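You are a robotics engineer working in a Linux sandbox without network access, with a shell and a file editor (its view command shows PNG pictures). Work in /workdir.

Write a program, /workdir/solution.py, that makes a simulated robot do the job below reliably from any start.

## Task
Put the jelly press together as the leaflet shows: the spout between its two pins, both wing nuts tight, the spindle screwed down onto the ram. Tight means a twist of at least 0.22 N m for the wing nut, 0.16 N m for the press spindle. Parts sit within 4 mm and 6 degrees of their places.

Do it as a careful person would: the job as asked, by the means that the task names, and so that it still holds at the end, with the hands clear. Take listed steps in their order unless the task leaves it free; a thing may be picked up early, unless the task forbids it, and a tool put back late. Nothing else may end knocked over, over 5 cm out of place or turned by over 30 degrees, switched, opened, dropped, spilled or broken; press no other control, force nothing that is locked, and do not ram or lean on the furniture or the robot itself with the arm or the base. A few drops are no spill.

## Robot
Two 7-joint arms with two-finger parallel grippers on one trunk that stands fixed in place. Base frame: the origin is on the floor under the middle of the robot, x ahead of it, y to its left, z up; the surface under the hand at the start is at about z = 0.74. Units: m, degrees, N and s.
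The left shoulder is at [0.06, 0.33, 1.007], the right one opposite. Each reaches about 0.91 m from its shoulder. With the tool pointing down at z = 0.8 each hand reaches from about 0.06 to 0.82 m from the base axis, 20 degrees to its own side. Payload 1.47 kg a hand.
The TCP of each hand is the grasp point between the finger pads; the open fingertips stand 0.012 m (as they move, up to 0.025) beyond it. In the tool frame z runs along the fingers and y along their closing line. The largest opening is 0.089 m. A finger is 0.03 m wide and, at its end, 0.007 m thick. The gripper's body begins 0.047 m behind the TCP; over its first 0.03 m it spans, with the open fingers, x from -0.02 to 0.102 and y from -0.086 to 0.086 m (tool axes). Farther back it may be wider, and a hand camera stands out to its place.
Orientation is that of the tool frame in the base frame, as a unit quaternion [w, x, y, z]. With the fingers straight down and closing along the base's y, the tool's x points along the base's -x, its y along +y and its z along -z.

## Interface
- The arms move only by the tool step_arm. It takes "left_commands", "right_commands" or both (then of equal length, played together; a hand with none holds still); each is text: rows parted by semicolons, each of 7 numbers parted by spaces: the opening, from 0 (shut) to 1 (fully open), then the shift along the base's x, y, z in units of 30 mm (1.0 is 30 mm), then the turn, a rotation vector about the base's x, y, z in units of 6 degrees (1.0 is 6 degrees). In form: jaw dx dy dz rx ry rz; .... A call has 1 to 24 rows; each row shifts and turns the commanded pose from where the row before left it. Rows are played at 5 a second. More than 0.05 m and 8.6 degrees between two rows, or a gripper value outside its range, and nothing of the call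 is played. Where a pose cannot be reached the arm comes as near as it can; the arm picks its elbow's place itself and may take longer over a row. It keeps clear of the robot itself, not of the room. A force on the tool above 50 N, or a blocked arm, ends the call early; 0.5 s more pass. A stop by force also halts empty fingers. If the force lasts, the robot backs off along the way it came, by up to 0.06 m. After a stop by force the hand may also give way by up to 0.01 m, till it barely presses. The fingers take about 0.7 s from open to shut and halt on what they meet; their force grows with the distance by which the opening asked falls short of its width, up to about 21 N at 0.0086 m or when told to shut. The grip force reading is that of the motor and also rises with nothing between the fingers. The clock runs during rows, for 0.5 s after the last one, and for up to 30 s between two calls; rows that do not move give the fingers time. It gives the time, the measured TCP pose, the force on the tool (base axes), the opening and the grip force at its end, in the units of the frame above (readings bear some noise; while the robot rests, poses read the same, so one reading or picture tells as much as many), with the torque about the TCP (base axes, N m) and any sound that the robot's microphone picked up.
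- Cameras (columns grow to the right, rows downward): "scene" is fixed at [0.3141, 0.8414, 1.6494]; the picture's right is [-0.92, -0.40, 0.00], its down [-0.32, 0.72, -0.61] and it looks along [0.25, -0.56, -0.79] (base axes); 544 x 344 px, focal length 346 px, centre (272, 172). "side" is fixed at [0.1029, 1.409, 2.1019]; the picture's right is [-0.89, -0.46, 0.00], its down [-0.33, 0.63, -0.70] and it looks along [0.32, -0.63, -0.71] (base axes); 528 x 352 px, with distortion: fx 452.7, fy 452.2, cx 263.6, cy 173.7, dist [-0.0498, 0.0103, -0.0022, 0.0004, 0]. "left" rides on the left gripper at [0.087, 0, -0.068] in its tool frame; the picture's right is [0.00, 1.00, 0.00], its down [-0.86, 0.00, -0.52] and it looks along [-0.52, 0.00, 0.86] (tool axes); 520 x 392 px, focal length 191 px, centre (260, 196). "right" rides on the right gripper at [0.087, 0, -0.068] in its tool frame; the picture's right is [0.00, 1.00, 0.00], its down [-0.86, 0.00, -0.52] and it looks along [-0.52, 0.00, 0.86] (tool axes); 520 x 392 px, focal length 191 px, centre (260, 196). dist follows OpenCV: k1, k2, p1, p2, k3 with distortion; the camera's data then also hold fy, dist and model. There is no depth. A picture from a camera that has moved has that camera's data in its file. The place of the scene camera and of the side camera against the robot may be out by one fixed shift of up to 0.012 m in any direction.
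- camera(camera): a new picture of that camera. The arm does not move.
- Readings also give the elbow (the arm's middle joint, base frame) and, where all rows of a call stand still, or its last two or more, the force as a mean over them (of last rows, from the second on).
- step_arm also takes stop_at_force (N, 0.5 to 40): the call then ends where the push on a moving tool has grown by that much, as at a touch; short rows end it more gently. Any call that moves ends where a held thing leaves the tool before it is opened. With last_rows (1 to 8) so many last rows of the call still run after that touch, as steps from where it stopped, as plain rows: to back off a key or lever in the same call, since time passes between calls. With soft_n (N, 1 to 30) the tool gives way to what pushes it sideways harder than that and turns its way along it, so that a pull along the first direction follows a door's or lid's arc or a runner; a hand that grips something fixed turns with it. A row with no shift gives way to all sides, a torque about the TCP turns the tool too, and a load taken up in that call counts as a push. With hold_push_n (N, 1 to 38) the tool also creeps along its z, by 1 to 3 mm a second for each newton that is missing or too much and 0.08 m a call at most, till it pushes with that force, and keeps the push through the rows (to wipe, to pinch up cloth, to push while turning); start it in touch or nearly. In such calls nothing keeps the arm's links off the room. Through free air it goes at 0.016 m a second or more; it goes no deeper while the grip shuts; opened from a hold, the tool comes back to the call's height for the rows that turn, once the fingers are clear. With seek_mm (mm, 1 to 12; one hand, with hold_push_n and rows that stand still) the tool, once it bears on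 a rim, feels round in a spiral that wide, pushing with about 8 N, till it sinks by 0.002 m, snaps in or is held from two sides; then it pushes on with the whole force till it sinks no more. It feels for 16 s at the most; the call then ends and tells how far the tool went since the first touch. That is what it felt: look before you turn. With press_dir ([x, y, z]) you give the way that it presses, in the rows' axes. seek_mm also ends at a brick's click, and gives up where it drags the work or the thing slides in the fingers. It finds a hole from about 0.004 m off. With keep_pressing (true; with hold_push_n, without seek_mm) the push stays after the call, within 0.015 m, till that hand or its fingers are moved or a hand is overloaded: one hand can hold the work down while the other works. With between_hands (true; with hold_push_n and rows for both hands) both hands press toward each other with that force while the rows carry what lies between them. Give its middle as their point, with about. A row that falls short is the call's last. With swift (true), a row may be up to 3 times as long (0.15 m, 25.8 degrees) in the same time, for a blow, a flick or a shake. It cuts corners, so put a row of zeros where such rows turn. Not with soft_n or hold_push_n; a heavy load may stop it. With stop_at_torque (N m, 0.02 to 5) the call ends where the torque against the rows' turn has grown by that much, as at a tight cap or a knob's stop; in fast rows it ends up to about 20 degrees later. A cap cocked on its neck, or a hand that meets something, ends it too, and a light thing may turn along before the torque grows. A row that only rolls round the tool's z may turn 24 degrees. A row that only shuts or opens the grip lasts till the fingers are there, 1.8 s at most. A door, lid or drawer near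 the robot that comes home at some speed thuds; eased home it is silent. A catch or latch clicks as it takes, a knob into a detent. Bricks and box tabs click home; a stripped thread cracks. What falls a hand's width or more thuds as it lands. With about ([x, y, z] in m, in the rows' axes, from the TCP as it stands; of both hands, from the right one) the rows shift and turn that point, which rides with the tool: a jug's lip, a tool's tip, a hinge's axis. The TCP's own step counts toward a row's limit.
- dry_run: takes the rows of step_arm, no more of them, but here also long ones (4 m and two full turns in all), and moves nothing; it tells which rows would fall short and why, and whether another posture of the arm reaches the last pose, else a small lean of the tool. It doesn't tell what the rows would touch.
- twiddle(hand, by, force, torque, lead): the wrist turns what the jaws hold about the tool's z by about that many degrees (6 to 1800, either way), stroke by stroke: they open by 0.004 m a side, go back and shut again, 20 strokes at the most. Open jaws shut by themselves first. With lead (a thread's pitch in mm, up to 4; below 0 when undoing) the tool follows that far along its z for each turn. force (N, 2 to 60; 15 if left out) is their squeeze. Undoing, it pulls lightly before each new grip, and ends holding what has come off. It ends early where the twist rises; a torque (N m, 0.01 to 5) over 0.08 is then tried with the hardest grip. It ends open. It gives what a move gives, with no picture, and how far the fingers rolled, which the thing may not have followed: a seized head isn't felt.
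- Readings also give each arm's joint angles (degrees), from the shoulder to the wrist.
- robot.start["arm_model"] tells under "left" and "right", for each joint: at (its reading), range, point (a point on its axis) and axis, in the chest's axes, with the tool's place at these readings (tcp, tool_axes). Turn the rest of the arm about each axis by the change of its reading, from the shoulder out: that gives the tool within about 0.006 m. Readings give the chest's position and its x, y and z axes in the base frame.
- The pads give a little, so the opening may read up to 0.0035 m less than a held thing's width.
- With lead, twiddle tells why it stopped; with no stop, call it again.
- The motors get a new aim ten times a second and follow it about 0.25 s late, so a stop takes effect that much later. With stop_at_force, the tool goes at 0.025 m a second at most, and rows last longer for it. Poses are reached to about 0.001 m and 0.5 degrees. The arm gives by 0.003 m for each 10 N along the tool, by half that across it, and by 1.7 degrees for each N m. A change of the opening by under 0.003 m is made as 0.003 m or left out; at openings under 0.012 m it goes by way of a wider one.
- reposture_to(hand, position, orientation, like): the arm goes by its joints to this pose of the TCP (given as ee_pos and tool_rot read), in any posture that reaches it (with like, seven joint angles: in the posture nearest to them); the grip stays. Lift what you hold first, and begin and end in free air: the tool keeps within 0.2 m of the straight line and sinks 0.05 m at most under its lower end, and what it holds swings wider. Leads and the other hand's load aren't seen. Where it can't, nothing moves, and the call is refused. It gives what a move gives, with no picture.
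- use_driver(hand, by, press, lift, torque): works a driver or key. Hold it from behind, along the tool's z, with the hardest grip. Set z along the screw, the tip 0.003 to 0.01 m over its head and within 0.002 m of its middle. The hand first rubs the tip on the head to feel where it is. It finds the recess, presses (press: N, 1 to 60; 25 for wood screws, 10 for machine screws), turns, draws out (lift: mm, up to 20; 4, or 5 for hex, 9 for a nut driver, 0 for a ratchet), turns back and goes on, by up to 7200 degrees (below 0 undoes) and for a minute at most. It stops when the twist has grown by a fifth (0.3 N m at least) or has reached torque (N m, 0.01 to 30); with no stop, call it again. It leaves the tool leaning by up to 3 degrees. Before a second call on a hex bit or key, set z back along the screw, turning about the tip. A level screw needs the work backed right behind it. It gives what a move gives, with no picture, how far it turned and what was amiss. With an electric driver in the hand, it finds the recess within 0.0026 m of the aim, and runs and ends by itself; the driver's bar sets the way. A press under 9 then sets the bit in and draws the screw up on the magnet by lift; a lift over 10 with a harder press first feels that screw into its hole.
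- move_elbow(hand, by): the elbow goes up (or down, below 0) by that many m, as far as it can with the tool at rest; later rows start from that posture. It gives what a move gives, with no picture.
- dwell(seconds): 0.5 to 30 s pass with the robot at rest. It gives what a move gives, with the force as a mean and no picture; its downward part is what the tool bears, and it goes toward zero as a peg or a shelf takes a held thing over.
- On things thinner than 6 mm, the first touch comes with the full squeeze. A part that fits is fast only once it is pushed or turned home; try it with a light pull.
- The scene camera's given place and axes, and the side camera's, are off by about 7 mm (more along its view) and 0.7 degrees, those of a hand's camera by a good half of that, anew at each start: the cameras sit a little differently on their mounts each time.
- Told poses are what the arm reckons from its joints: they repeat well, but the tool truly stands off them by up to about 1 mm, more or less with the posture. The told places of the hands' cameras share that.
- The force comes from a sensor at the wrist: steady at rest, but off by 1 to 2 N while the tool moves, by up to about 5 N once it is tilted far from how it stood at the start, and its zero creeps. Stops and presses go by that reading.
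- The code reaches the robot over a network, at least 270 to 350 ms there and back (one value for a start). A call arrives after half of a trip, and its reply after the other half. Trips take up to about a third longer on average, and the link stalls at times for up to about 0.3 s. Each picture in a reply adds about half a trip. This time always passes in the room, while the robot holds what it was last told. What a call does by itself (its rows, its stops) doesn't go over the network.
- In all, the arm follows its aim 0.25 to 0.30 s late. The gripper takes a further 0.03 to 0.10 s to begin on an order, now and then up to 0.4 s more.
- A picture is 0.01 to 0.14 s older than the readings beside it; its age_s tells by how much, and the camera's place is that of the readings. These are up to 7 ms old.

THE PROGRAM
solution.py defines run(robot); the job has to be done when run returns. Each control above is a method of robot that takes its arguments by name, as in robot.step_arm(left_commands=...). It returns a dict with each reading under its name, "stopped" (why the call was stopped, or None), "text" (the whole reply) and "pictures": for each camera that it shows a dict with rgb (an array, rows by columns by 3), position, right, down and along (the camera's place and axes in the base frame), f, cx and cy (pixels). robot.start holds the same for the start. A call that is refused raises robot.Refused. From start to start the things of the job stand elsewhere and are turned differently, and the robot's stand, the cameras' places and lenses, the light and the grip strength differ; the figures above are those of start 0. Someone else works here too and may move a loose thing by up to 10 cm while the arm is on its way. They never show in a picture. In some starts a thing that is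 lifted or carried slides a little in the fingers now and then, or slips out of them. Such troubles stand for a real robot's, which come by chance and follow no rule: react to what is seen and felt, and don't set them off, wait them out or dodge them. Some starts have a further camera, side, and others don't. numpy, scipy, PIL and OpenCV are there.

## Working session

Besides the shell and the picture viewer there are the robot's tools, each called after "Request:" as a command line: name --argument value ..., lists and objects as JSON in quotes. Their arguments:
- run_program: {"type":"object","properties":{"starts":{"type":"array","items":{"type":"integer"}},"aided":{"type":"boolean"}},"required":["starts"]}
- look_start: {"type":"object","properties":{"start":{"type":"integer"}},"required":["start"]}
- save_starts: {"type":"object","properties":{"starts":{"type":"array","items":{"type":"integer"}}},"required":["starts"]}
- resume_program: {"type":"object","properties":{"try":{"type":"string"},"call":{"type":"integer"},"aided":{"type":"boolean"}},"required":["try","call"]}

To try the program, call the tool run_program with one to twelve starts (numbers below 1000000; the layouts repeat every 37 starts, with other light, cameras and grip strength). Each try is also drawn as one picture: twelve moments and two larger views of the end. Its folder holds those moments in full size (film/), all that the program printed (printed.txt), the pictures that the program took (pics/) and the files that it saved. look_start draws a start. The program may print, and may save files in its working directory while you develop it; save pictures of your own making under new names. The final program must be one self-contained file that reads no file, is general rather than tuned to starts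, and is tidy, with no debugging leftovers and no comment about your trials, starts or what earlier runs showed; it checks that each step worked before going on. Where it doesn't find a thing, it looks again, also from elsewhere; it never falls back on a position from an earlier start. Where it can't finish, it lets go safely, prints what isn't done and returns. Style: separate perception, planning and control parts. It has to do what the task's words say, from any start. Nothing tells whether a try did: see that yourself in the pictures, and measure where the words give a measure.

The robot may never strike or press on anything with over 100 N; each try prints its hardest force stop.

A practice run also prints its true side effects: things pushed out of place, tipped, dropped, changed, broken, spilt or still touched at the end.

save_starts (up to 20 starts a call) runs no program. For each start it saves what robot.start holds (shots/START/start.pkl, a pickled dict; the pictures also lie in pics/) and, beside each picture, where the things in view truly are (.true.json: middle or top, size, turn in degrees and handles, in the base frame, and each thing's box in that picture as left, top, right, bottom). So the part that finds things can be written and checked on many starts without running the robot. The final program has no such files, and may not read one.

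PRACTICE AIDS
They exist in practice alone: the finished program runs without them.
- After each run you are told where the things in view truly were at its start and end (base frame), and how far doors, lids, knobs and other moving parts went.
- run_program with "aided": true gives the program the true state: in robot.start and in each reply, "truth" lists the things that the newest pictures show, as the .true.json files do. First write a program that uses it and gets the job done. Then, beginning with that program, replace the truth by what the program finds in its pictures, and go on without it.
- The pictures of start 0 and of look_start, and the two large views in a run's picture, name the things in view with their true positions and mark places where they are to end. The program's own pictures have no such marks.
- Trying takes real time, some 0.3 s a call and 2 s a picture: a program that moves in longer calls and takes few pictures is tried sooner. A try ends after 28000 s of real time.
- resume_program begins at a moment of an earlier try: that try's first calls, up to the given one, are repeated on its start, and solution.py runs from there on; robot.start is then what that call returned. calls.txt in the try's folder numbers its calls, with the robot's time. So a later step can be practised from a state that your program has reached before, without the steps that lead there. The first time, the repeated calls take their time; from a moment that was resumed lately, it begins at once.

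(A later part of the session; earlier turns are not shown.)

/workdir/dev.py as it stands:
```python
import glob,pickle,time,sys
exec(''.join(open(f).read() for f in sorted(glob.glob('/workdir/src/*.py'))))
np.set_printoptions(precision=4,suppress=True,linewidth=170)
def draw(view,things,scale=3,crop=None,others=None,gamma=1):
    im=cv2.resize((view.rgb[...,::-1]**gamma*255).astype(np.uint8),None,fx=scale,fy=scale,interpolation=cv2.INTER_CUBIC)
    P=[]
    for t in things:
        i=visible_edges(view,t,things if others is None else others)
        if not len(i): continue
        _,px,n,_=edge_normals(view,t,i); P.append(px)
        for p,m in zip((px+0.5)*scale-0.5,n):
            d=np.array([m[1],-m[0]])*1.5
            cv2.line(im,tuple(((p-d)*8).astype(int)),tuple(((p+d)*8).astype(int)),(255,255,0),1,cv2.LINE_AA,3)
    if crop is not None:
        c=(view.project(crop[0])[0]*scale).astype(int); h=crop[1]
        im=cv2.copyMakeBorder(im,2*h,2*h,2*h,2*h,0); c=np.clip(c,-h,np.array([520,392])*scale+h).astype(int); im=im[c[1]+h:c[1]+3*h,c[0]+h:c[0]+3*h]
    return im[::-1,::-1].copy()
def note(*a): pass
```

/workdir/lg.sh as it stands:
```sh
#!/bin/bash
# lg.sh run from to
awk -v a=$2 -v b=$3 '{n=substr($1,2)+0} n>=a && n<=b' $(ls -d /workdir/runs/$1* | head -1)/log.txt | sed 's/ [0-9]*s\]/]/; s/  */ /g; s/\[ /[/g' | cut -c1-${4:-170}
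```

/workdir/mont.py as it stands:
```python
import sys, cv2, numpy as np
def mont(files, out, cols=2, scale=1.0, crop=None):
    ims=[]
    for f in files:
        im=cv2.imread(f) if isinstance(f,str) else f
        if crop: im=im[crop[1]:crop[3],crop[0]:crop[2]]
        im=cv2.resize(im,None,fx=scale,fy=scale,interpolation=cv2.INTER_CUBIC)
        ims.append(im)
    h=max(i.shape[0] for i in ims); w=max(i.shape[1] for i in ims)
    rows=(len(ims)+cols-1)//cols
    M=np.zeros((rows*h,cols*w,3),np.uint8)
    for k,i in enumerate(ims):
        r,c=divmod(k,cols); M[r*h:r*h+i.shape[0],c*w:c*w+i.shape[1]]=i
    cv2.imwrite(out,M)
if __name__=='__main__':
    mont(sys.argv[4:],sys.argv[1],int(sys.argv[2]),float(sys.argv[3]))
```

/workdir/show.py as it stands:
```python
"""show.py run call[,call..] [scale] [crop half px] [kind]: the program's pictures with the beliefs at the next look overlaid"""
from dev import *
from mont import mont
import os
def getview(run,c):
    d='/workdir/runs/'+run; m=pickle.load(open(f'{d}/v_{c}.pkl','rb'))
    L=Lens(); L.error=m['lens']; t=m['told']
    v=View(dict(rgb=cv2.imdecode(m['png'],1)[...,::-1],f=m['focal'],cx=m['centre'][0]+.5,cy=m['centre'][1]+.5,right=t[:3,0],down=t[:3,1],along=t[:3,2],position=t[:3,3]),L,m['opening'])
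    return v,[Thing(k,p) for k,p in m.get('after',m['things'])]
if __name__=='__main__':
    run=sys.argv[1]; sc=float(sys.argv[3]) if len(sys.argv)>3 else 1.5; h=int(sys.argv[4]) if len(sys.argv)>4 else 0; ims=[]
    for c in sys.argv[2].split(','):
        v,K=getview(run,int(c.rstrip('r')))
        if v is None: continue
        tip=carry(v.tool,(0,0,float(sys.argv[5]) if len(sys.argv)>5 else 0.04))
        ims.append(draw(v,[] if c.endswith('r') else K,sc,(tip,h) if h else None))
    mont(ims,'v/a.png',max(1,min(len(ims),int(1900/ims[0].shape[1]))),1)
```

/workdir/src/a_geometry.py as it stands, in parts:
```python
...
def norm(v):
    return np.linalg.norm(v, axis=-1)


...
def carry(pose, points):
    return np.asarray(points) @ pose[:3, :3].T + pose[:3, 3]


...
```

View /workdir/v/a.png

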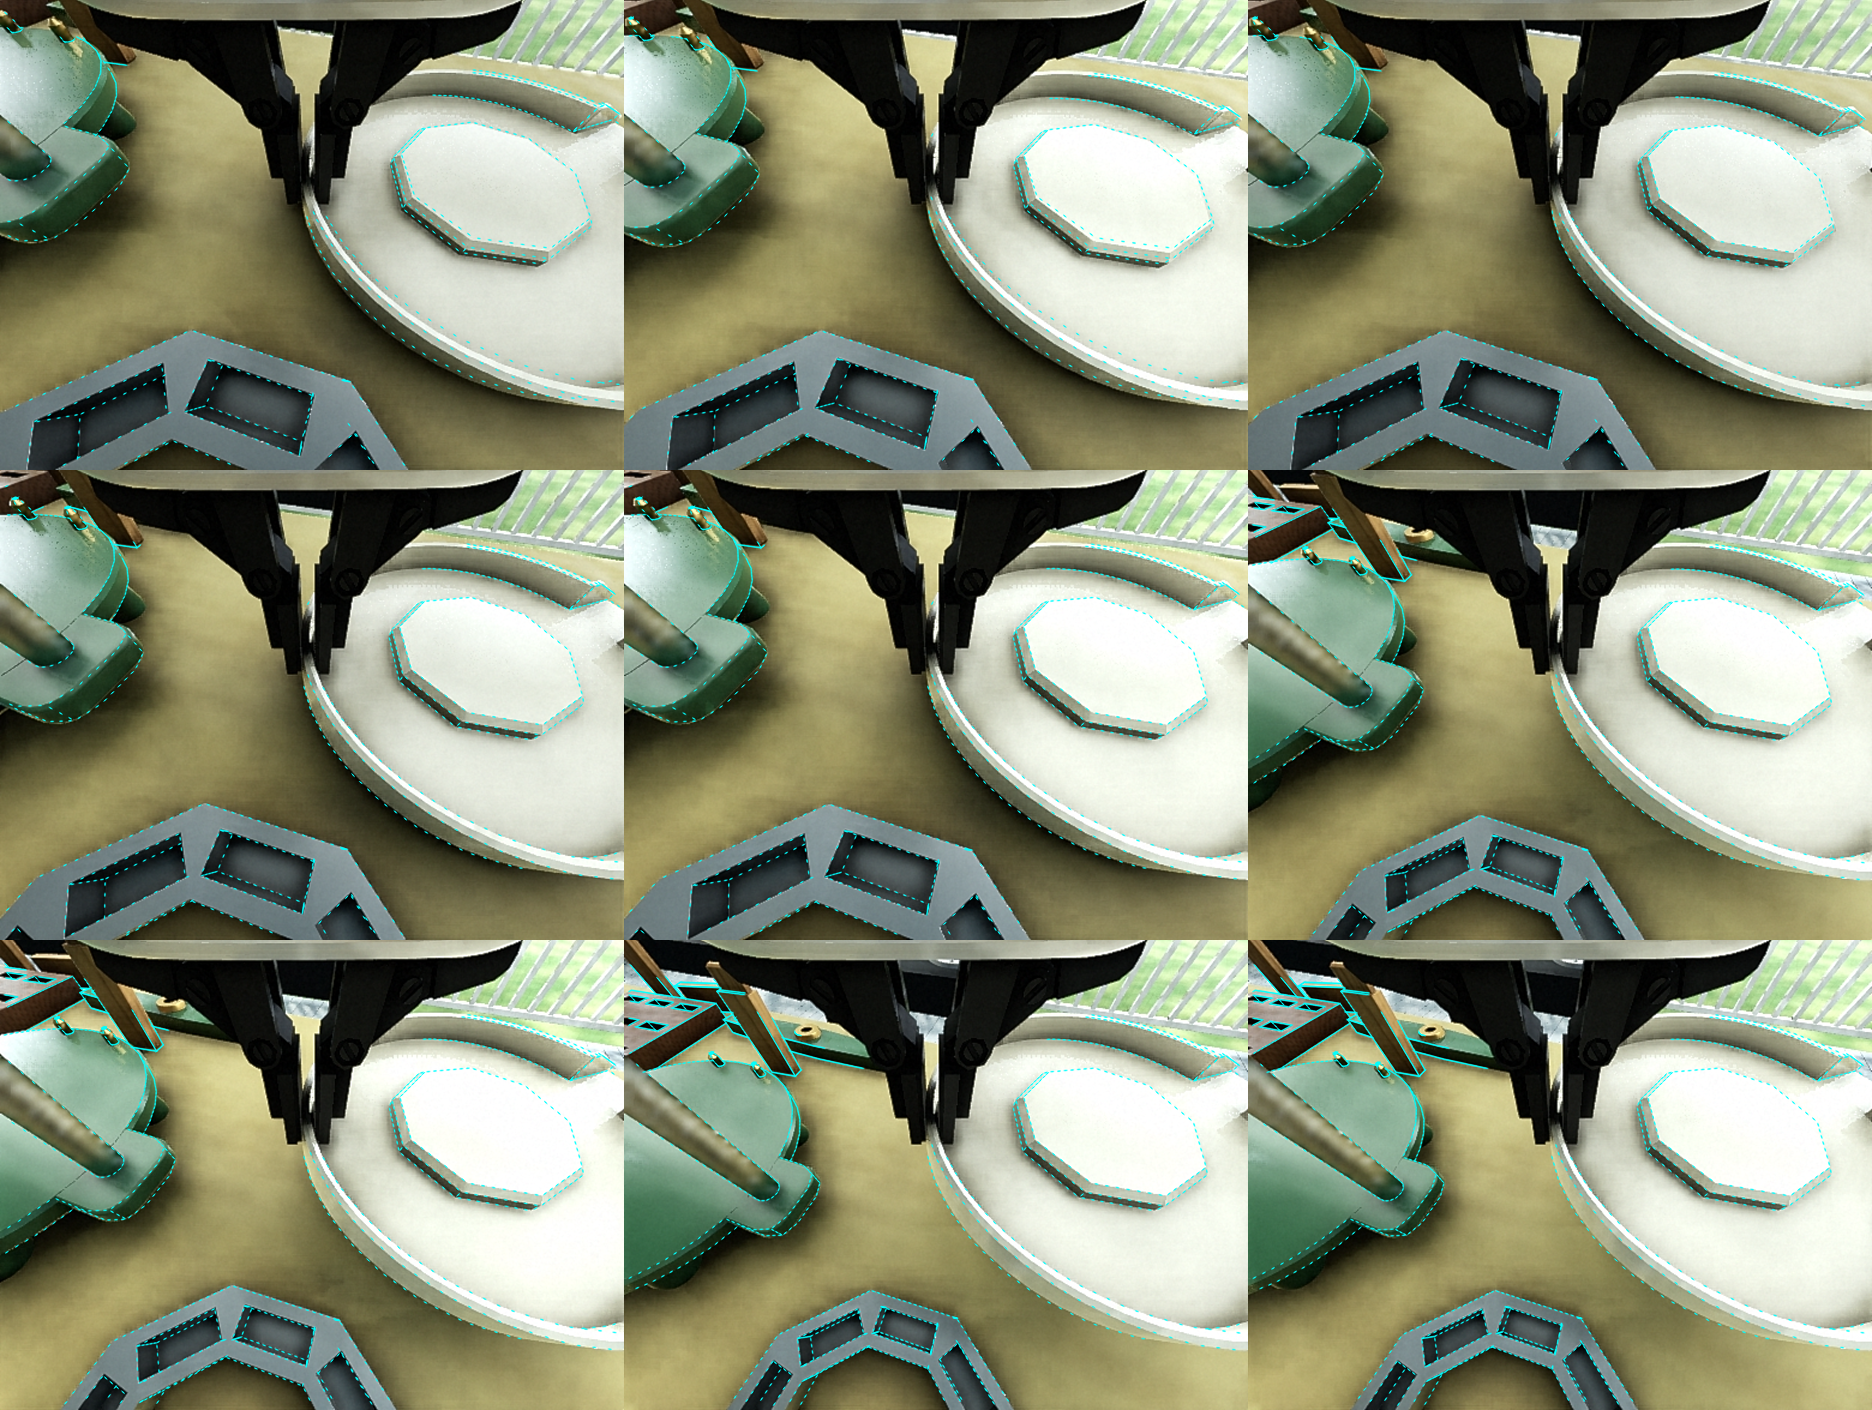

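```bash
cd /workdir && export OMP_NUM_THREADS=1; python show.py 018_start117 192,195,232,247,250,308,442,445 1.9 235 0.06; ./lg.sh 018 184 195
```

```text
[184] confirm stave 0.700 [-0.163 -0.723 0.032] [0.025 -0.172 -0.185]
[184] confirm ring 0.710 [0.114 -0.356 -0.472] [0. 0. -0.06]
[184] off [-0.135 -0.333 176.587] [0.133 0.126 0.069]
[185] . l 11x[0.4 -0.4 -154.6 0.1 0.2 -0.1] p [642.7 201.5 905.2] F [-0.5, -0.2, -0.6] T [0.04, -0.07, 0.01] w5.9 g27 
[186] confirm stave 0.610 [-0.405 0.191 -0.1 ] [0.51 -0.44 0.102]
[186] confirm ring 0.670 [0.024 0.106 0.267] [0. 0. 0.086]
[186] off [0.797 -0.008 21.213] [-0.207 0.32 -0.024]
[187] . l 3x[1. 1. -3.2 -0.3 0.2 0. ] p [643.4 203.1 902.4] F [-0.3, -0.2, -0.6] T [0.04, -0.04, 0.0] w5.9 g27 
[188] confirm stave 0.590 [0.668 0.016 -0.434] [0.507 -1.375 -0.078]
[188] confirm ring 0.650 [0.097 -0.23 -0.089] [0. 0. -0.017]
[188] off [-2.449 -0.753 18.089] [0.045 1.764 -0.082]
[189] . l 3x[1.1 -0.3 -0.1 -0.8 1.5 0.1] p [645. 202.1 902.4] F [0.0, -0.4, -0.3] T [0.07, 0.01, 0.01] w5.9 g28 
[190] . l 7x[0. 0. -6.5 0. 0. 0. ] p [645. 202.4 895.7] F [0.1, -0.2, -0.5] T [0.04, 0.02, 0.01] w5.9 g28 
[191] . l 9x[0. 0. -12.4 0. 0. 0. ] {'stop_at_force': 5} p [645.1 202.1 883.8] F [0.0, -0.3, 1.8] T [0.07, -0.05, 0.01] w5.9 g27 
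[192] confirm stave 0.550 [0.712 0.809 -0.311] [1.482 -1.212 -0.038]
[192] confirm ring 0.660 [0.1 -0.071 0.058] [0. 0. -0.013]
[192] off [-2.902 -0.206 -0.877] [-0.715 1.918 -0.107]
[193] . l 3x[0. 0. 0. 0. 0. 0.] p [645.1 202.3 882.9] F [-0.4, -0.3, -0.4] T [0.05, -0.06, 0.01] w14.8 g0 
[194] . l 6x[0. 0. 27.1 0. 0. 0. ] p [644.5 202.7 909.6] F [-0.1, -0.2, -0.5] T [0.04, -0.01, 0.01] w14.8 g0 
[195] confirm stave 0.420 [0.134 0.366 0.196] [-0.626 0.071 -0.352]
[195] SEATED stave True [-2.893 -0.026 0.183] [-0.203 1.545 -0.453]
[195] CHECKPOINT stave
[195] TAKE left stave [0.379 -0.053 0.788] lean 0.000 width 0.006 opening 0.028
```

View /workdir/v/a.png

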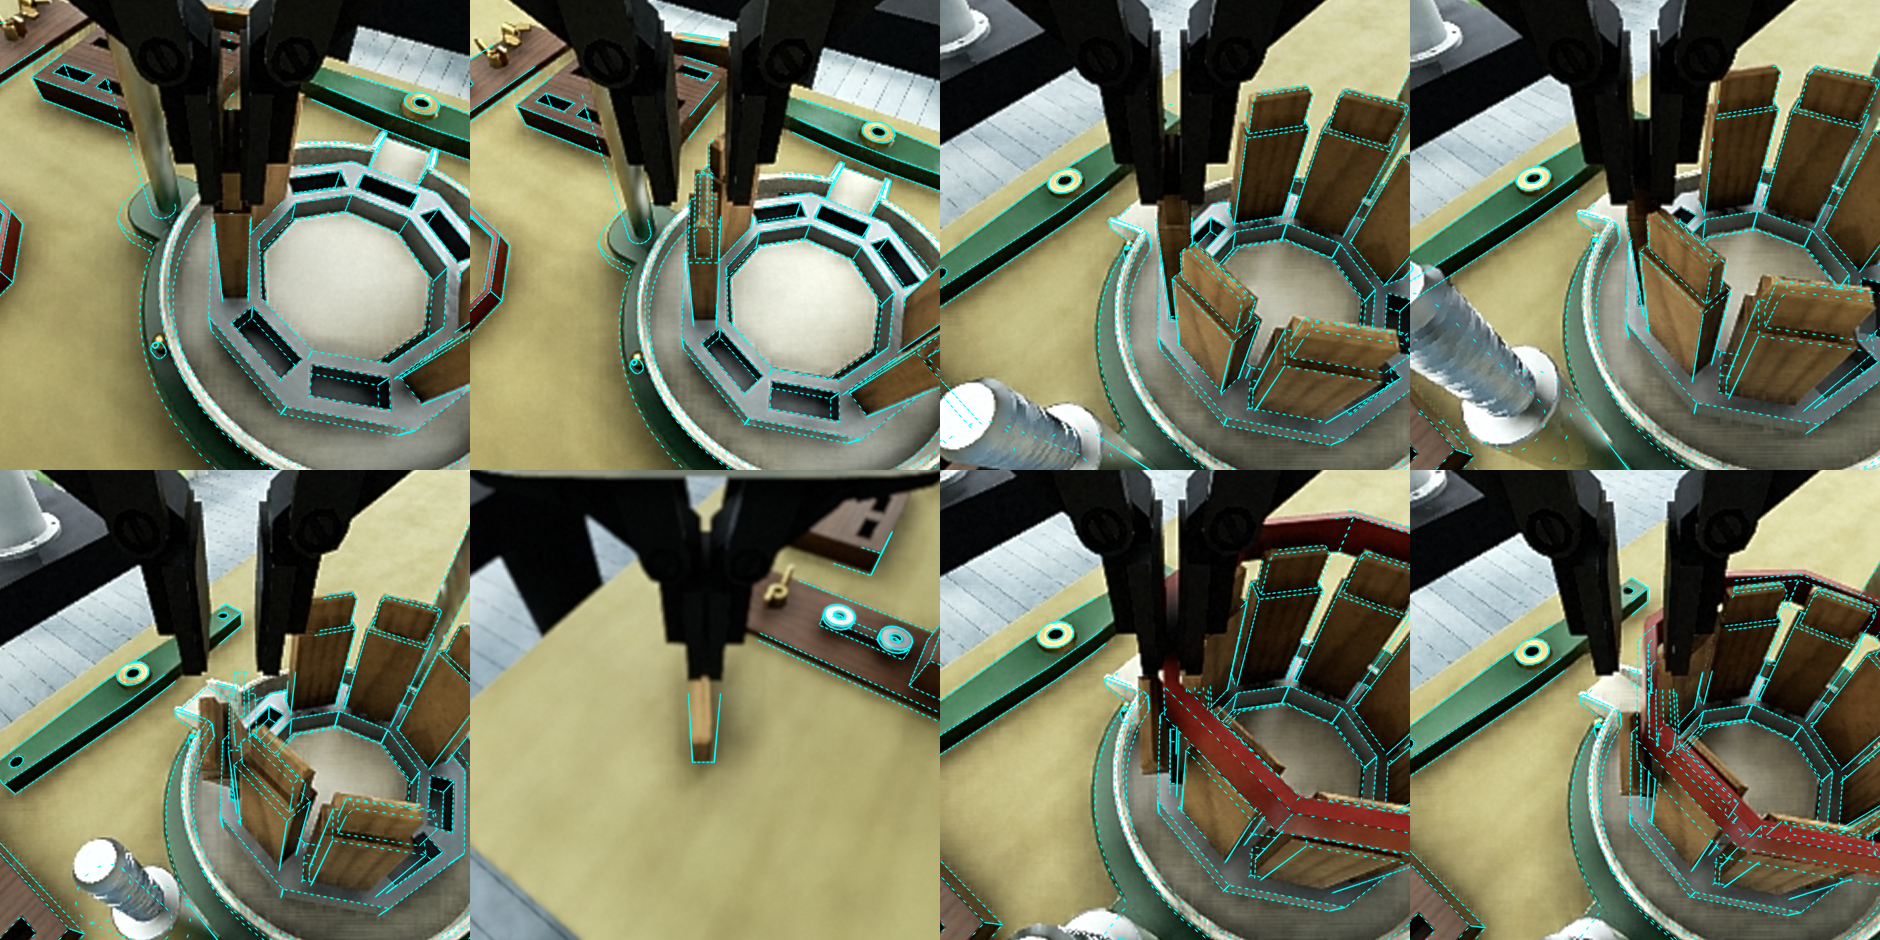

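```bash
cd /workdir && export OMP_NUM_THREADS=1; python - <<'E'
from show import *
ims=[]
for c in (114,118,338,343,382,387):
    v,K=getview('018_start117',c); t=min([t for t in K if t.kind=='stave'],key=lambda t:norm(t.middle-carry(v.tool,(0,0,.04))))
    ims.append(draw(v,[],7,(carry(t.pose,(0,0,0.008)),200)))
for c in (114,118,338,343,382,387):
    v,K=getview('018_start117',c); t=min([t for t in K if t.kind=='stave'],key=lambda t:norm(t.middle-carry(v.tool,(0,0,.04))))
    ims.append(draw(v,[t],2,(t.middle,200)))
mont(ims,'v/a.png',6,.78)
E
```

```text
(no output)
```

View /workdir/v/a.png

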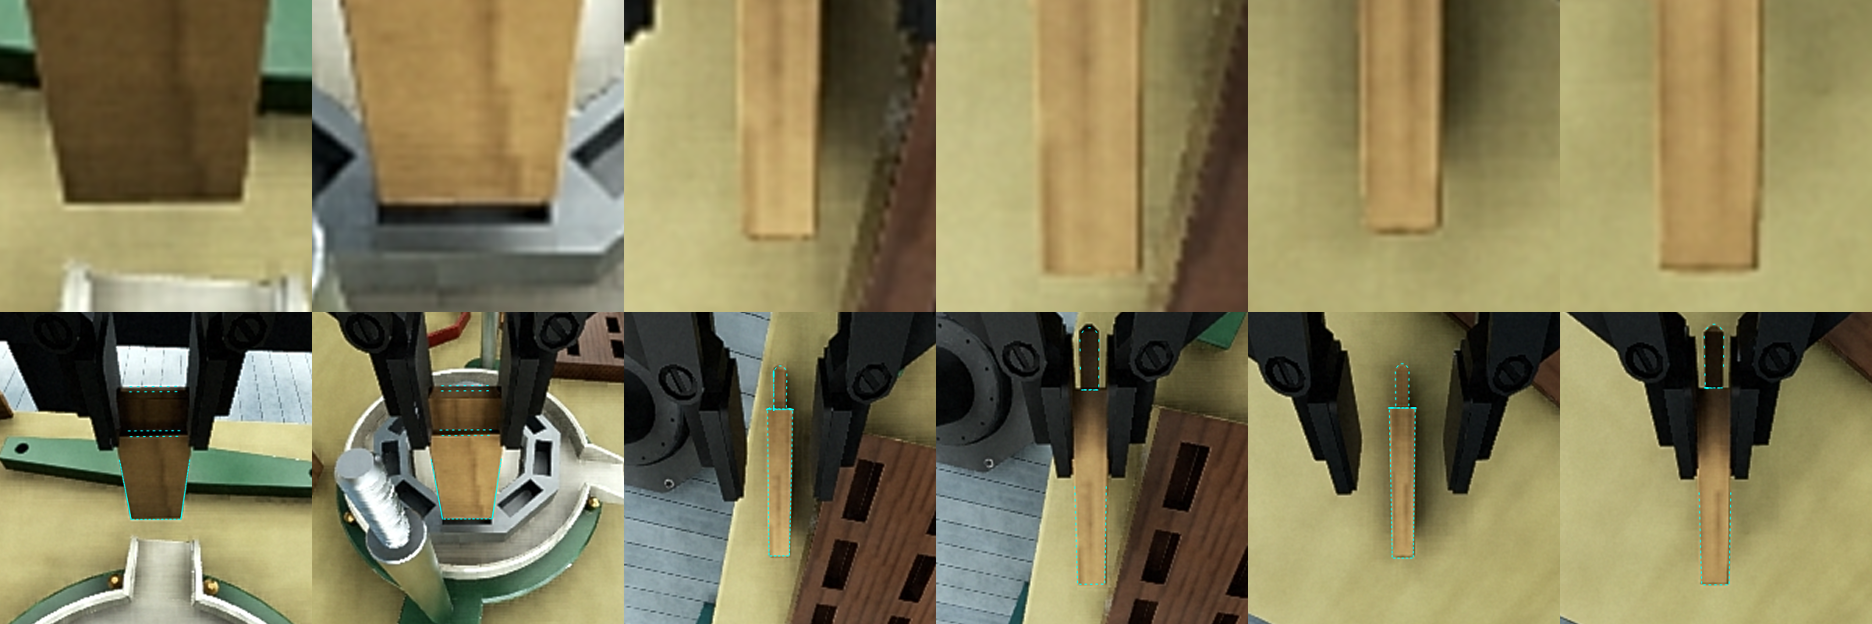

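```bash
cd /workdir && ls && wc -l src/*.py devtail.py && cat build.sh
```

```text
__pycache__
a.log
b.log
build.sh
d1.pkl
d1.py
d2.pkl
d2.py
d3.py
d4.pkl
d4.py
d5.pkl
d5.py
d6.py
d7.py
d8.pkl
d8.py
data.py
dev.py
devtail.py
dims.py
dims2.py
e1.py
e2.py
ex.py
ex2.py
geo.py
kin.py
lg.sh
mont.py
pics
pm.py
runs
shots
show.py
sol_a.py
solution.py
src
src_ctx2
start0
sv.sh
t1.py
t10.py
t11.py
t12.py
t13.py
t14.py
t15.py
t2.py
t3.pkl
t3.py
t4.pkl
t4.py
t5.py
t6.py
t7.pkl
t7.py
t8.py
t9.py
truth.py
v
  227 src/a_geometry.py
  157 src/b_parts.py
  303 src/c_fit.py
   75 src/d_map.py
  197 src/e_search.py
   95 src/e_world.py
  184 src/f_route.py
  216 src/g_grips.py
   54 src/g_views.py
   85 src/h_arm.py
  184 src/i_hands.py
   71 src/j_job.py
   67 devtail.py
 1915 total
#!/bin/bash
# build.sh [run call] ; EXP=file adds an experiment
cd /workdir; cat src/*.py devtail.py > solution.py
if [ -n "$1" ]; then echo "RESUME=('$1',$2)" >> solution.py; else echo "RESUME=None" >> solution.py; fi
[ -n "$EXP" ] && cat $EXP >> solution.py
python -m pyflakes solution.py 2>/dev/null | grep -v "redefinition\|imported but" | head; python -m py_compile solution.py
```

```bash
cd /workdir && cat src/a_geometry.py src/b_parts.py
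```

```text
"""Assemble the jelly press in the order of its leaflet.

The file has five parts: geometry (poses and part models), perception (finding the parts in
pictures), planning (reach, clearance, choice of grips), control (arm motions and touches) and
the job itself. Lengths are in metres and angles in radians unless a name says otherwise.
"""
import copy
import heapq
import itertools
from collections import namedtuple
from functools import cached_property, lru_cache

import cv2
import numpy as np
from scipy import ndimage
from scipy.linalg import block_diag
from scipy.spatial import ConvexHull, cKDTree

# =============================================================================================
# Geometry
# =============================================================================================

MM = 0.001
DEG = np.pi / 180
TABLE = 0.74
X, Y, Z = np.eye(3)
HANDS = ("left", "right")


def norm(v):
    return np.linalg.norm(v, axis=-1)


def unit(v):
    v = np.asarray(v, float)
    return v / np.maximum(norm(v), 1e-12)[..., None]


def wrap(angle, period=2 * np.pi):
    return (angle + period / 2) % period - period / 2


def heading(angle):
    return np.array([np.cos(angle), np.sin(angle), 0.0])


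def azimuth(v):
    return np.arctan2(v[1], v[0])


def turn(vector):
    """The pose that turns by a rotation vector."""
    pose = np.eye(4)
    pose[:3, :3] = cv2.Rodrigues(np.asarray(vector, float))[0]
    return pose


def turn_vector(pose):
    r = pose[:3, :3]
    axis = np.array([r[2, 1] - r[1, 2], r[0, 2] - r[2, 0], r[1, 0] - r[0, 1]]) / 2
    sine, cosine = norm(axis), (np.trace(r) - 1) / 2
    if sine < 1e-3 and cosine < 0:
        return cv2.Rodrigues(np.ascontiguousarray(r))[0].ravel()
    return axis * (np.arctan2(sine, cosine) / sine if sine > 1e-9 else 1.0)


def shift(x=0.0, y=0.0, z=0.0):
    pose = np.eye(4)
    pose[:3, 3] = x, y, z
    return pose


def place(x, y, z, yaw=0.0):
    return shift(x, y, z) @ turn(Z * yaw)


def inverse(pose):
    out = np.eye(4)
    out[:3, :3] = pose[:3, :3].T
    out[:3, 3] = -pose[:3, :3].T @ pose[:3, 3]
    return out


def carry(pose, points):
    return np.asarray(points) @ pose[:3, :3].T + pose[:3, 3]


def origin(pose):
    return pose[:3, 3]


def yaw_of(pose):
    return azimuth(pose[:3, 0])


def tilt_of(pose):
    return np.arccos(np.clip(pose[2, 2], -1, 1))


def turned_about(point, vector):
    """The motion that turns by a rotation vector about a point."""
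    return shift(*point) @ turn(vector) @ shift(*-np.asarray(point))


def apart(first, second):
    """The distance and the angle between two poses."""
    return norm(origin(first) - origin(second)), norm(turn_vector(inverse(first) @ second))


def raised(pose, height):
    return shift(z=height) @ pose


def polygon(apothem, sides, first_side=0.0):
    angles = first_side + (np.arange(sides) - 0.5) * 2 * np.pi / sides
    return apothem / np.cos(np.pi / sides) * np.c_[np.cos(angles), np.sin(angles)]


def prism(outline, low, high):
    """Corners of an upright prism; this and the next three helpers take millimetres."""
    return MM * np.array([(x, y, z) for z in (low, high) for x, y in outline], float)


def box(xs, ys, zs):
    return MM * np.array(list(itertools.product(xs, ys, zs)), float)


def lathe(*profile, sides=24, at=(0, 0)):
    """Corners of a round body given as (radius, height) pairs."""
    rim = polygon(2 / (1 + 1 / np.cos(np.pi / sides)), sides)
    return MM * np.array([(*(r * p + at), z) for r, z in profile for p in rim])


def wall(inner, outer, low, high):
    """The convex pieces of a wall between two closed outlines."""
    return [prism([inner[i - 1], inner[i], outer[i], outer[i - 1]], low, high)
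            for i in range(len(inner))]


def repeated(solids, count):
    return [carry(turn(Z * 2 * np.pi * i / count), s) for i in range(count) for s in solids]


Edges = namedtuple("Edges", "points along first second sharp")
Faces = namedtuple("Faces", "points normals")


class Shape:
    """A rigid body made of convex solids, with points sampled on its edges and faces."""

    def __init__(self, solids, spacing=4 * MM):
        self.solids, self.spacing = solids, spacing
        self.corners = np.vstack(solids)
        self.low, self.high = self.corners.min(0), self.corners.max(0)
        self.middle = (self.low + self.high) / 2
        self.radius = norm(self.corners - self.middle).max()
        self.hulls = [ConvexHull(s) for s in solids]
        planes = [np.unique(h.equations.round(6), axis=0) for h in self.hulls]
        self.planes = np.vstack(planes)
        self.first_plane = np.cumsum([0] + [len(p) for p in planes[:-1]])

    @cached_property
    def edges(self):
        rows = []
        for hull in self.hulls:
            for i, neighbours in enumerate(hull.neighbors):
                for j in neighbours[neighbours > i]:
                    first, second = hull.equations[[i, j], :3]
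                    if first @ second > 0.9995:
                        continue
                    a, b = hull.points[np.intersect1d(hull.simplices[i], hull.simplices[j])]
                    count = max(1, round(norm(b - a) / self.spacing))
                    rows += [(a + (b - a) * (k + 0.5) / count, unit(b - a), first, second)
                             for k in range(count)]
        points, along, first, second = np.array(rows).transpose(1, 0, 2)
        around = [np.cos(a) * unit(first + second) + np.sin(a) * unit(first - second)
                  for a in np.linspace(0.1, 6.4, 12, endpoint=False)]
        buried = sum(self.distance(points + 0.3 * MM * way) < 0 for way in around)
        own = sum((np.sum(way * first, 1) < 0) & (np.sum(way * second, 1) < 0) for way in around)
        real = (buried <= own) | (buried < 5) | ((buried > 7) & (buried < 11))
        sharp = np.sum(first * second, 1) < 0.78
        return Edges(*(column[real] for column in (points, along, first, second, sharp)))

    @cached_property
    def faces(self):
        corners = np.vstack([h.points[h.simplices] for h in self.hulls])
        normals = np.vstack([h.equations[:, :3] for h in self.hulls])
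        area = norm(np.cross(corners[:, 1] - corners[:, 0], corners[:, 2] - corners[:, 0])) / 2
        count = int(area.sum() / (1.25 * self.spacing) ** 2) + 1
        face = np.searchsorted(np.cumsum(area), (np.arange(count) + 0.5) * area.sum() / count)
        chance = np.random.default_rng(0)
        points = np.einsum("ni,nij->nj", chance.dirichlet(np.ones(3), count), corners[face])
        outer = chance.permutation(
            np.flatnonzero(self.distance(points + 0.3 * MM * normals[face]) > 0))
        return Faces(points[outer], normals[face][outer])

    @cached_property
    def cloud(self):
        return np.vstack([self.faces.points, self.edges.points, self.corners])

    def distance(self, points):
        """A lower bound of each point's distance from the body; negative inside it."""
        heights = points @ self.planes[:, :3].T + self.planes[:, 3]
        return np.maximum.reduceat(heights, self.first_plane, axis=1).min(1)

    def gap(self, points, enough):
        """The least distance of any of the points, or enough if all are farther."""
        near = points[np.all((points > self.low - enough) & (points < self.high + enough), 1)]
        return min(enough, self.distance(near).min()) if len(near) else enough

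    def entry(self, starts, ends, grow=-0.3 * MM):
        """The share of each way, from start to end, after which it enters the body; else 1."""
        planes = self.planes.astype(np.float32)
        start = (starts @ planes[:, :3].T + planes[:, 3] - grow).astype(np.float32)
        rate = (ends - starts).astype(np.float32) @ planes[:, :3].T
        crossing = -start / np.where(np.abs(rate) < 1e-9, 1e-9, rate)
        enter = np.maximum.reduceat(np.where(rate <= -1e-9, crossing, 0), self.first_plane, axis=1)
        leave = np.minimum.reduceat(np.where(rate > -1e-9, crossing, 1), self.first_plane, axis=1)
        return np.where(np.maximum(enter, 0) < np.minimum(leave, 1), enter, 1).min(1).clip(0)

    def outline(self, eye):
        """Indices of the edge points that show as lines from the eye."""
        edges = self.edges
        sight = eye - edges.points
        first, second = (np.sum(n * sight, 1) > 0 for n in (edges.first, edges.second))
        index = np.flatnonzero((first != second) | (first & edges.sharp))
        return index[self.entry(eye, edges.points[index]) == 1]


# Part models. Each has its origin in the middle of its foot, and z up as it is assembled.

POST = 112 * MM           # from the stand's middle to each post, along its x
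PLATE = 32 * MM           # height of the stand's plate
POST_TOP = 160 * MM       # height of the shoulders that bear the yoke
STUD_TOP = 190 * MM
SOCKET = 56 * MM          # from the ring's middle to each socket's middle
NINTH = 40 * DEG


def bored(inner, outer, low, high, at=(0, 0), sides=12):
    return wall(polygon(inner, sides) + at, polygon(outer, sides) + at, low, high)


def stand_solids():
    ear = [(x, y * side) for x, y in ((90, 24), (122, 24), (132, 20), (136, 10))
           for side in (1, -1)]
    half = [prism(ear, 20, 32), lathe((7.5, 32), (7.5, 160), at=(112, 0), sides=16),
            lathe((3.8, 160), (3.8, 190), at=(112, 0), sides=12)]
    half += [lathe((3, 32), (3, 38.5), (1.2, 43), at=at, sides=10)
             for at in ((24.2, -95.4), (62.5, 74))]
    return [lathe((104, 20), (104, 32), sides=40)] + half + [s * (-1, 1, 1) for s in half]


def pan_solids():
    def arc(radius):
        gap = np.arcsin(15.7 / radius)
        return radius * np.array([heading(a)[:2] for a in np.linspace(gap, 2 * np.pi - gap, 35)])

    spout = [np.vstack([box((86.6, 92), ys, (4, 19.6)), box((122,), ys, (4, 8))])
             for ys in ((15.7, 18.8), (-15.7, -18.8))]
    floor = [prism(arc(92.1), 0, 4), box((80, 122), (-18.8, 18.8), (0, 4))]
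    boss = np.vstack([prism(polygon(43.3, 9), 4, 9), prism(polygon(40.3, 9), 12, 12)])
    return wall(arc(88), arc(92.1), 4, 19.4)[1:] + spout + floor + [boss]


def ring_solids():
    slope = np.tan(NINTH / 2)

    def band(inner, outer, height):
        return prism([(r, r * slope * side) for r in (inner, outer) for side in (1, -1)], 0, height)

    webs = [prism([(r, side * y) for r in (49.8, 62.2) for y in (15.75, r * slope)], 4, 18)
            for side in (1, -1)]
    return repeated([band(44, 49.8, 18), band(49.8, 62.2, 4), band(62.2, 68, 18)] + webs, 9)


def stave_solids():
    return [box((-15.3, 15.3), (-5.9, 5.9), (0, 77.3)),
            np.vstack([box((-13.5, 13.5), (-3, 3), (77.3, 93)),
                       box((-11.8, 11.8), (-1.3, 1.3), (95.4,))])]


def yoke_solids():
    def edge(*xs):
        return [(x, np.interp(x, (20, 128), (17.4, 10.7))) for x in xs]

    def across(*xs):
        return prism([(x, y * side) for x, y in edge(*xs) for side in (1, -1)], 0, 16)

    half = [across(8, 20, 106), across(118, 127.5), box((-8, 8), (8, 17.4), (0, 16))]
    half += [prism([(x, y * side) for x, w in edge(106, 118) for y in (6, w)], 0, 16)
             for side in (1, -1)]
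    return repeated(half + bored(4.9, 8.6, 0, 16, (112, 0)), 2) + bored(6, 13.3, 0, 22, sides=16)


def nut_solids():
    rings = ((3.7, 0), (3.7, 12.2), (9, 0), (7.2, 12.2))
    hub = [MM * np.array([(*polygon(r, 12)[j], z) for r, z in rings for j in (i - 1, i)])
           for i in range(12)]
    wing = [(r, y, z) for r, z in ((6.4, 2.2), (20.6, 9.2), (22.5, 20.8), (14.2, 22.2), (6, 11))
            for y in (-1.7, 1.7)]
    return hub + repeated([MM * np.array(wing)], 2)


def spindle_solids():
    lobe = [(0, 0), (18.3, -10.6), (25.9, -3.1), (25.9, 3.1), (18.3, 10.6)]
    return [lathe((5.8, 0), (5.8, 60), sides=12)] + repeated([prism(lobe, 60, 74.6)], 6)


def rack_solids():
    xs = (-70, -57, -43, -7, 7, 43, 57, 70)
    ys = (-75, -62.6, -29.4, -16.6, 16.6, 29.4, 62.6, 75)
    bars = [box(xs[i:i + 2], (-75, 75), (0, 22)) for i in (0, 2, 4, 6)]
    webs = [box(xs[i:i + 2], ys[j:j + 2], (0, 22)) for i in (1, 3, 5) for j in (0, 2, 4, 6)]
    return bars + webs + [box((-69, 69), (-74, 74), (0, 8))]


def board_solids():
    block = [box((70, 88.5), (-25, 25), (8, 35)), box((101.5, 120), (-25, 25), (8, 35)),
             box((88.5, 101.5), (6.5, 25), (8, 35)), box((88.5, 101.5), (-25, -6.5), (8, 35)),
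             box((88.5, 101.5), (-6.5, 6.5), (8, 11))]
    return block + [box((-125, 125), (-35.8, 35.8), (0, 8)), box((-4.7, 59.7), (-3.7, 3.7), (8, 16))]


SHAPES = {
    "stand": Shape(stand_solids()),
    "pan": Shape(pan_solids()),
    "ring": Shape(ring_solids(), 3 * MM),
    "stave": Shape(stave_solids(), 2.5 * MM),
    "hoop": Shape(wall(polygon(60, 9), polygon(64.3, 9), 0, 15.8), 3 * MM),
    "ram": Shape([lathe((47.5, 0), (47.5, 15.2), sides=32), lathe((15.6, 15.2), (15.6, 95.8))]),
    "yoke": Shape(yoke_solids(), 3 * MM),
    "washer": Shape(bored(4, 10.9, 0, 3.6, sides=16), 1.5 * MM),
    "nut": Shape(nut_solids(), 1.5 * MM),
    "spindle": Shape(spindle_solids(), 2.5 * MM),
    "rack": Shape(rack_solids()),
    "board": Shape(board_solids()),
}

# The gripper, in the tool frame.

WIDEST = 0.089
DOWN = np.diag([-1.0, 1.0, -1.0, 1.0])


def finger_length(opening):
    """How far the fingertips stand beyond the TCP."""
    return np.sqrt(0.055 ** 2 - (opening / 2 - 0.009) ** 2) - 0.0299


@lru_cache(maxsize=None)
def gripper_shape(millimetres):
    pad, tip = millimetres / 2, finger_length(millimetres * MM) / MM
    finger = [box((-15, 15), (pad, pad + 7), (tip - 8, tip)),
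              box((-15, 15), (pad, pad + 12.5), (tip - 46, tip - 7)),
              MM * np.array([(x, pad + y, tip - z) for x in (-14, 14) for y, z in
                             ((4, 40), (13, 40), (26, 52), (42, 60), (42, 70), (4, 66))]),
              MM * np.array([(x, y, z) for x in (-14, 14) for y, z in
                             ((pad + 3, tip - 46), (12, -76), (50, -85), (pad + 42, tip - 68))])]
    body = [np.vstack([box((-22, 27), (-52, 52), (-46,)), box((-26, 32), (-54, 54), (-66,))]),
            np.vstack([box((-26, 32), (-54, 54), (-66,)), box((-38, 38), (-54, 54), (-150,))]),
            lathe((41, -250), (41, -150), sides=12), box((-59, -30), (-17, 17), (-124, -79)),
            box((72, 110), (-16, 16), (-101, -63)),
            np.vstack([box((30, 40), (-9, 9), (-135, -105)), box((80,), (-9, 9), (-100, -75))])]
    return Shape(finger + [s * (1, -1, 1) for s in finger] + body)


def gripper(opening):
    return gripper_shape(round(opening / MM))


def tool_pose(point, yaw, lean=np.zeros(3)):
    """A tool that points down with its camera facing yaw, then leans by a rotation vector."""
    return shift(*point) @ turn(lean) @ turn(Z * yaw) @ DOWN


def yaw_and_lean(tool):
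    axis = np.cross(-Z, tool[:3, 2])
    lean = unit(axis) * np.arctan2(norm(axis), -tool[2, 2])
    return azimuth(-(turn(-lean) @ tool)[:3, 0]), lean


def lean_of(tools):
    return np.arccos(np.clip(-tools[..., 2, 2], -1, 1))
```

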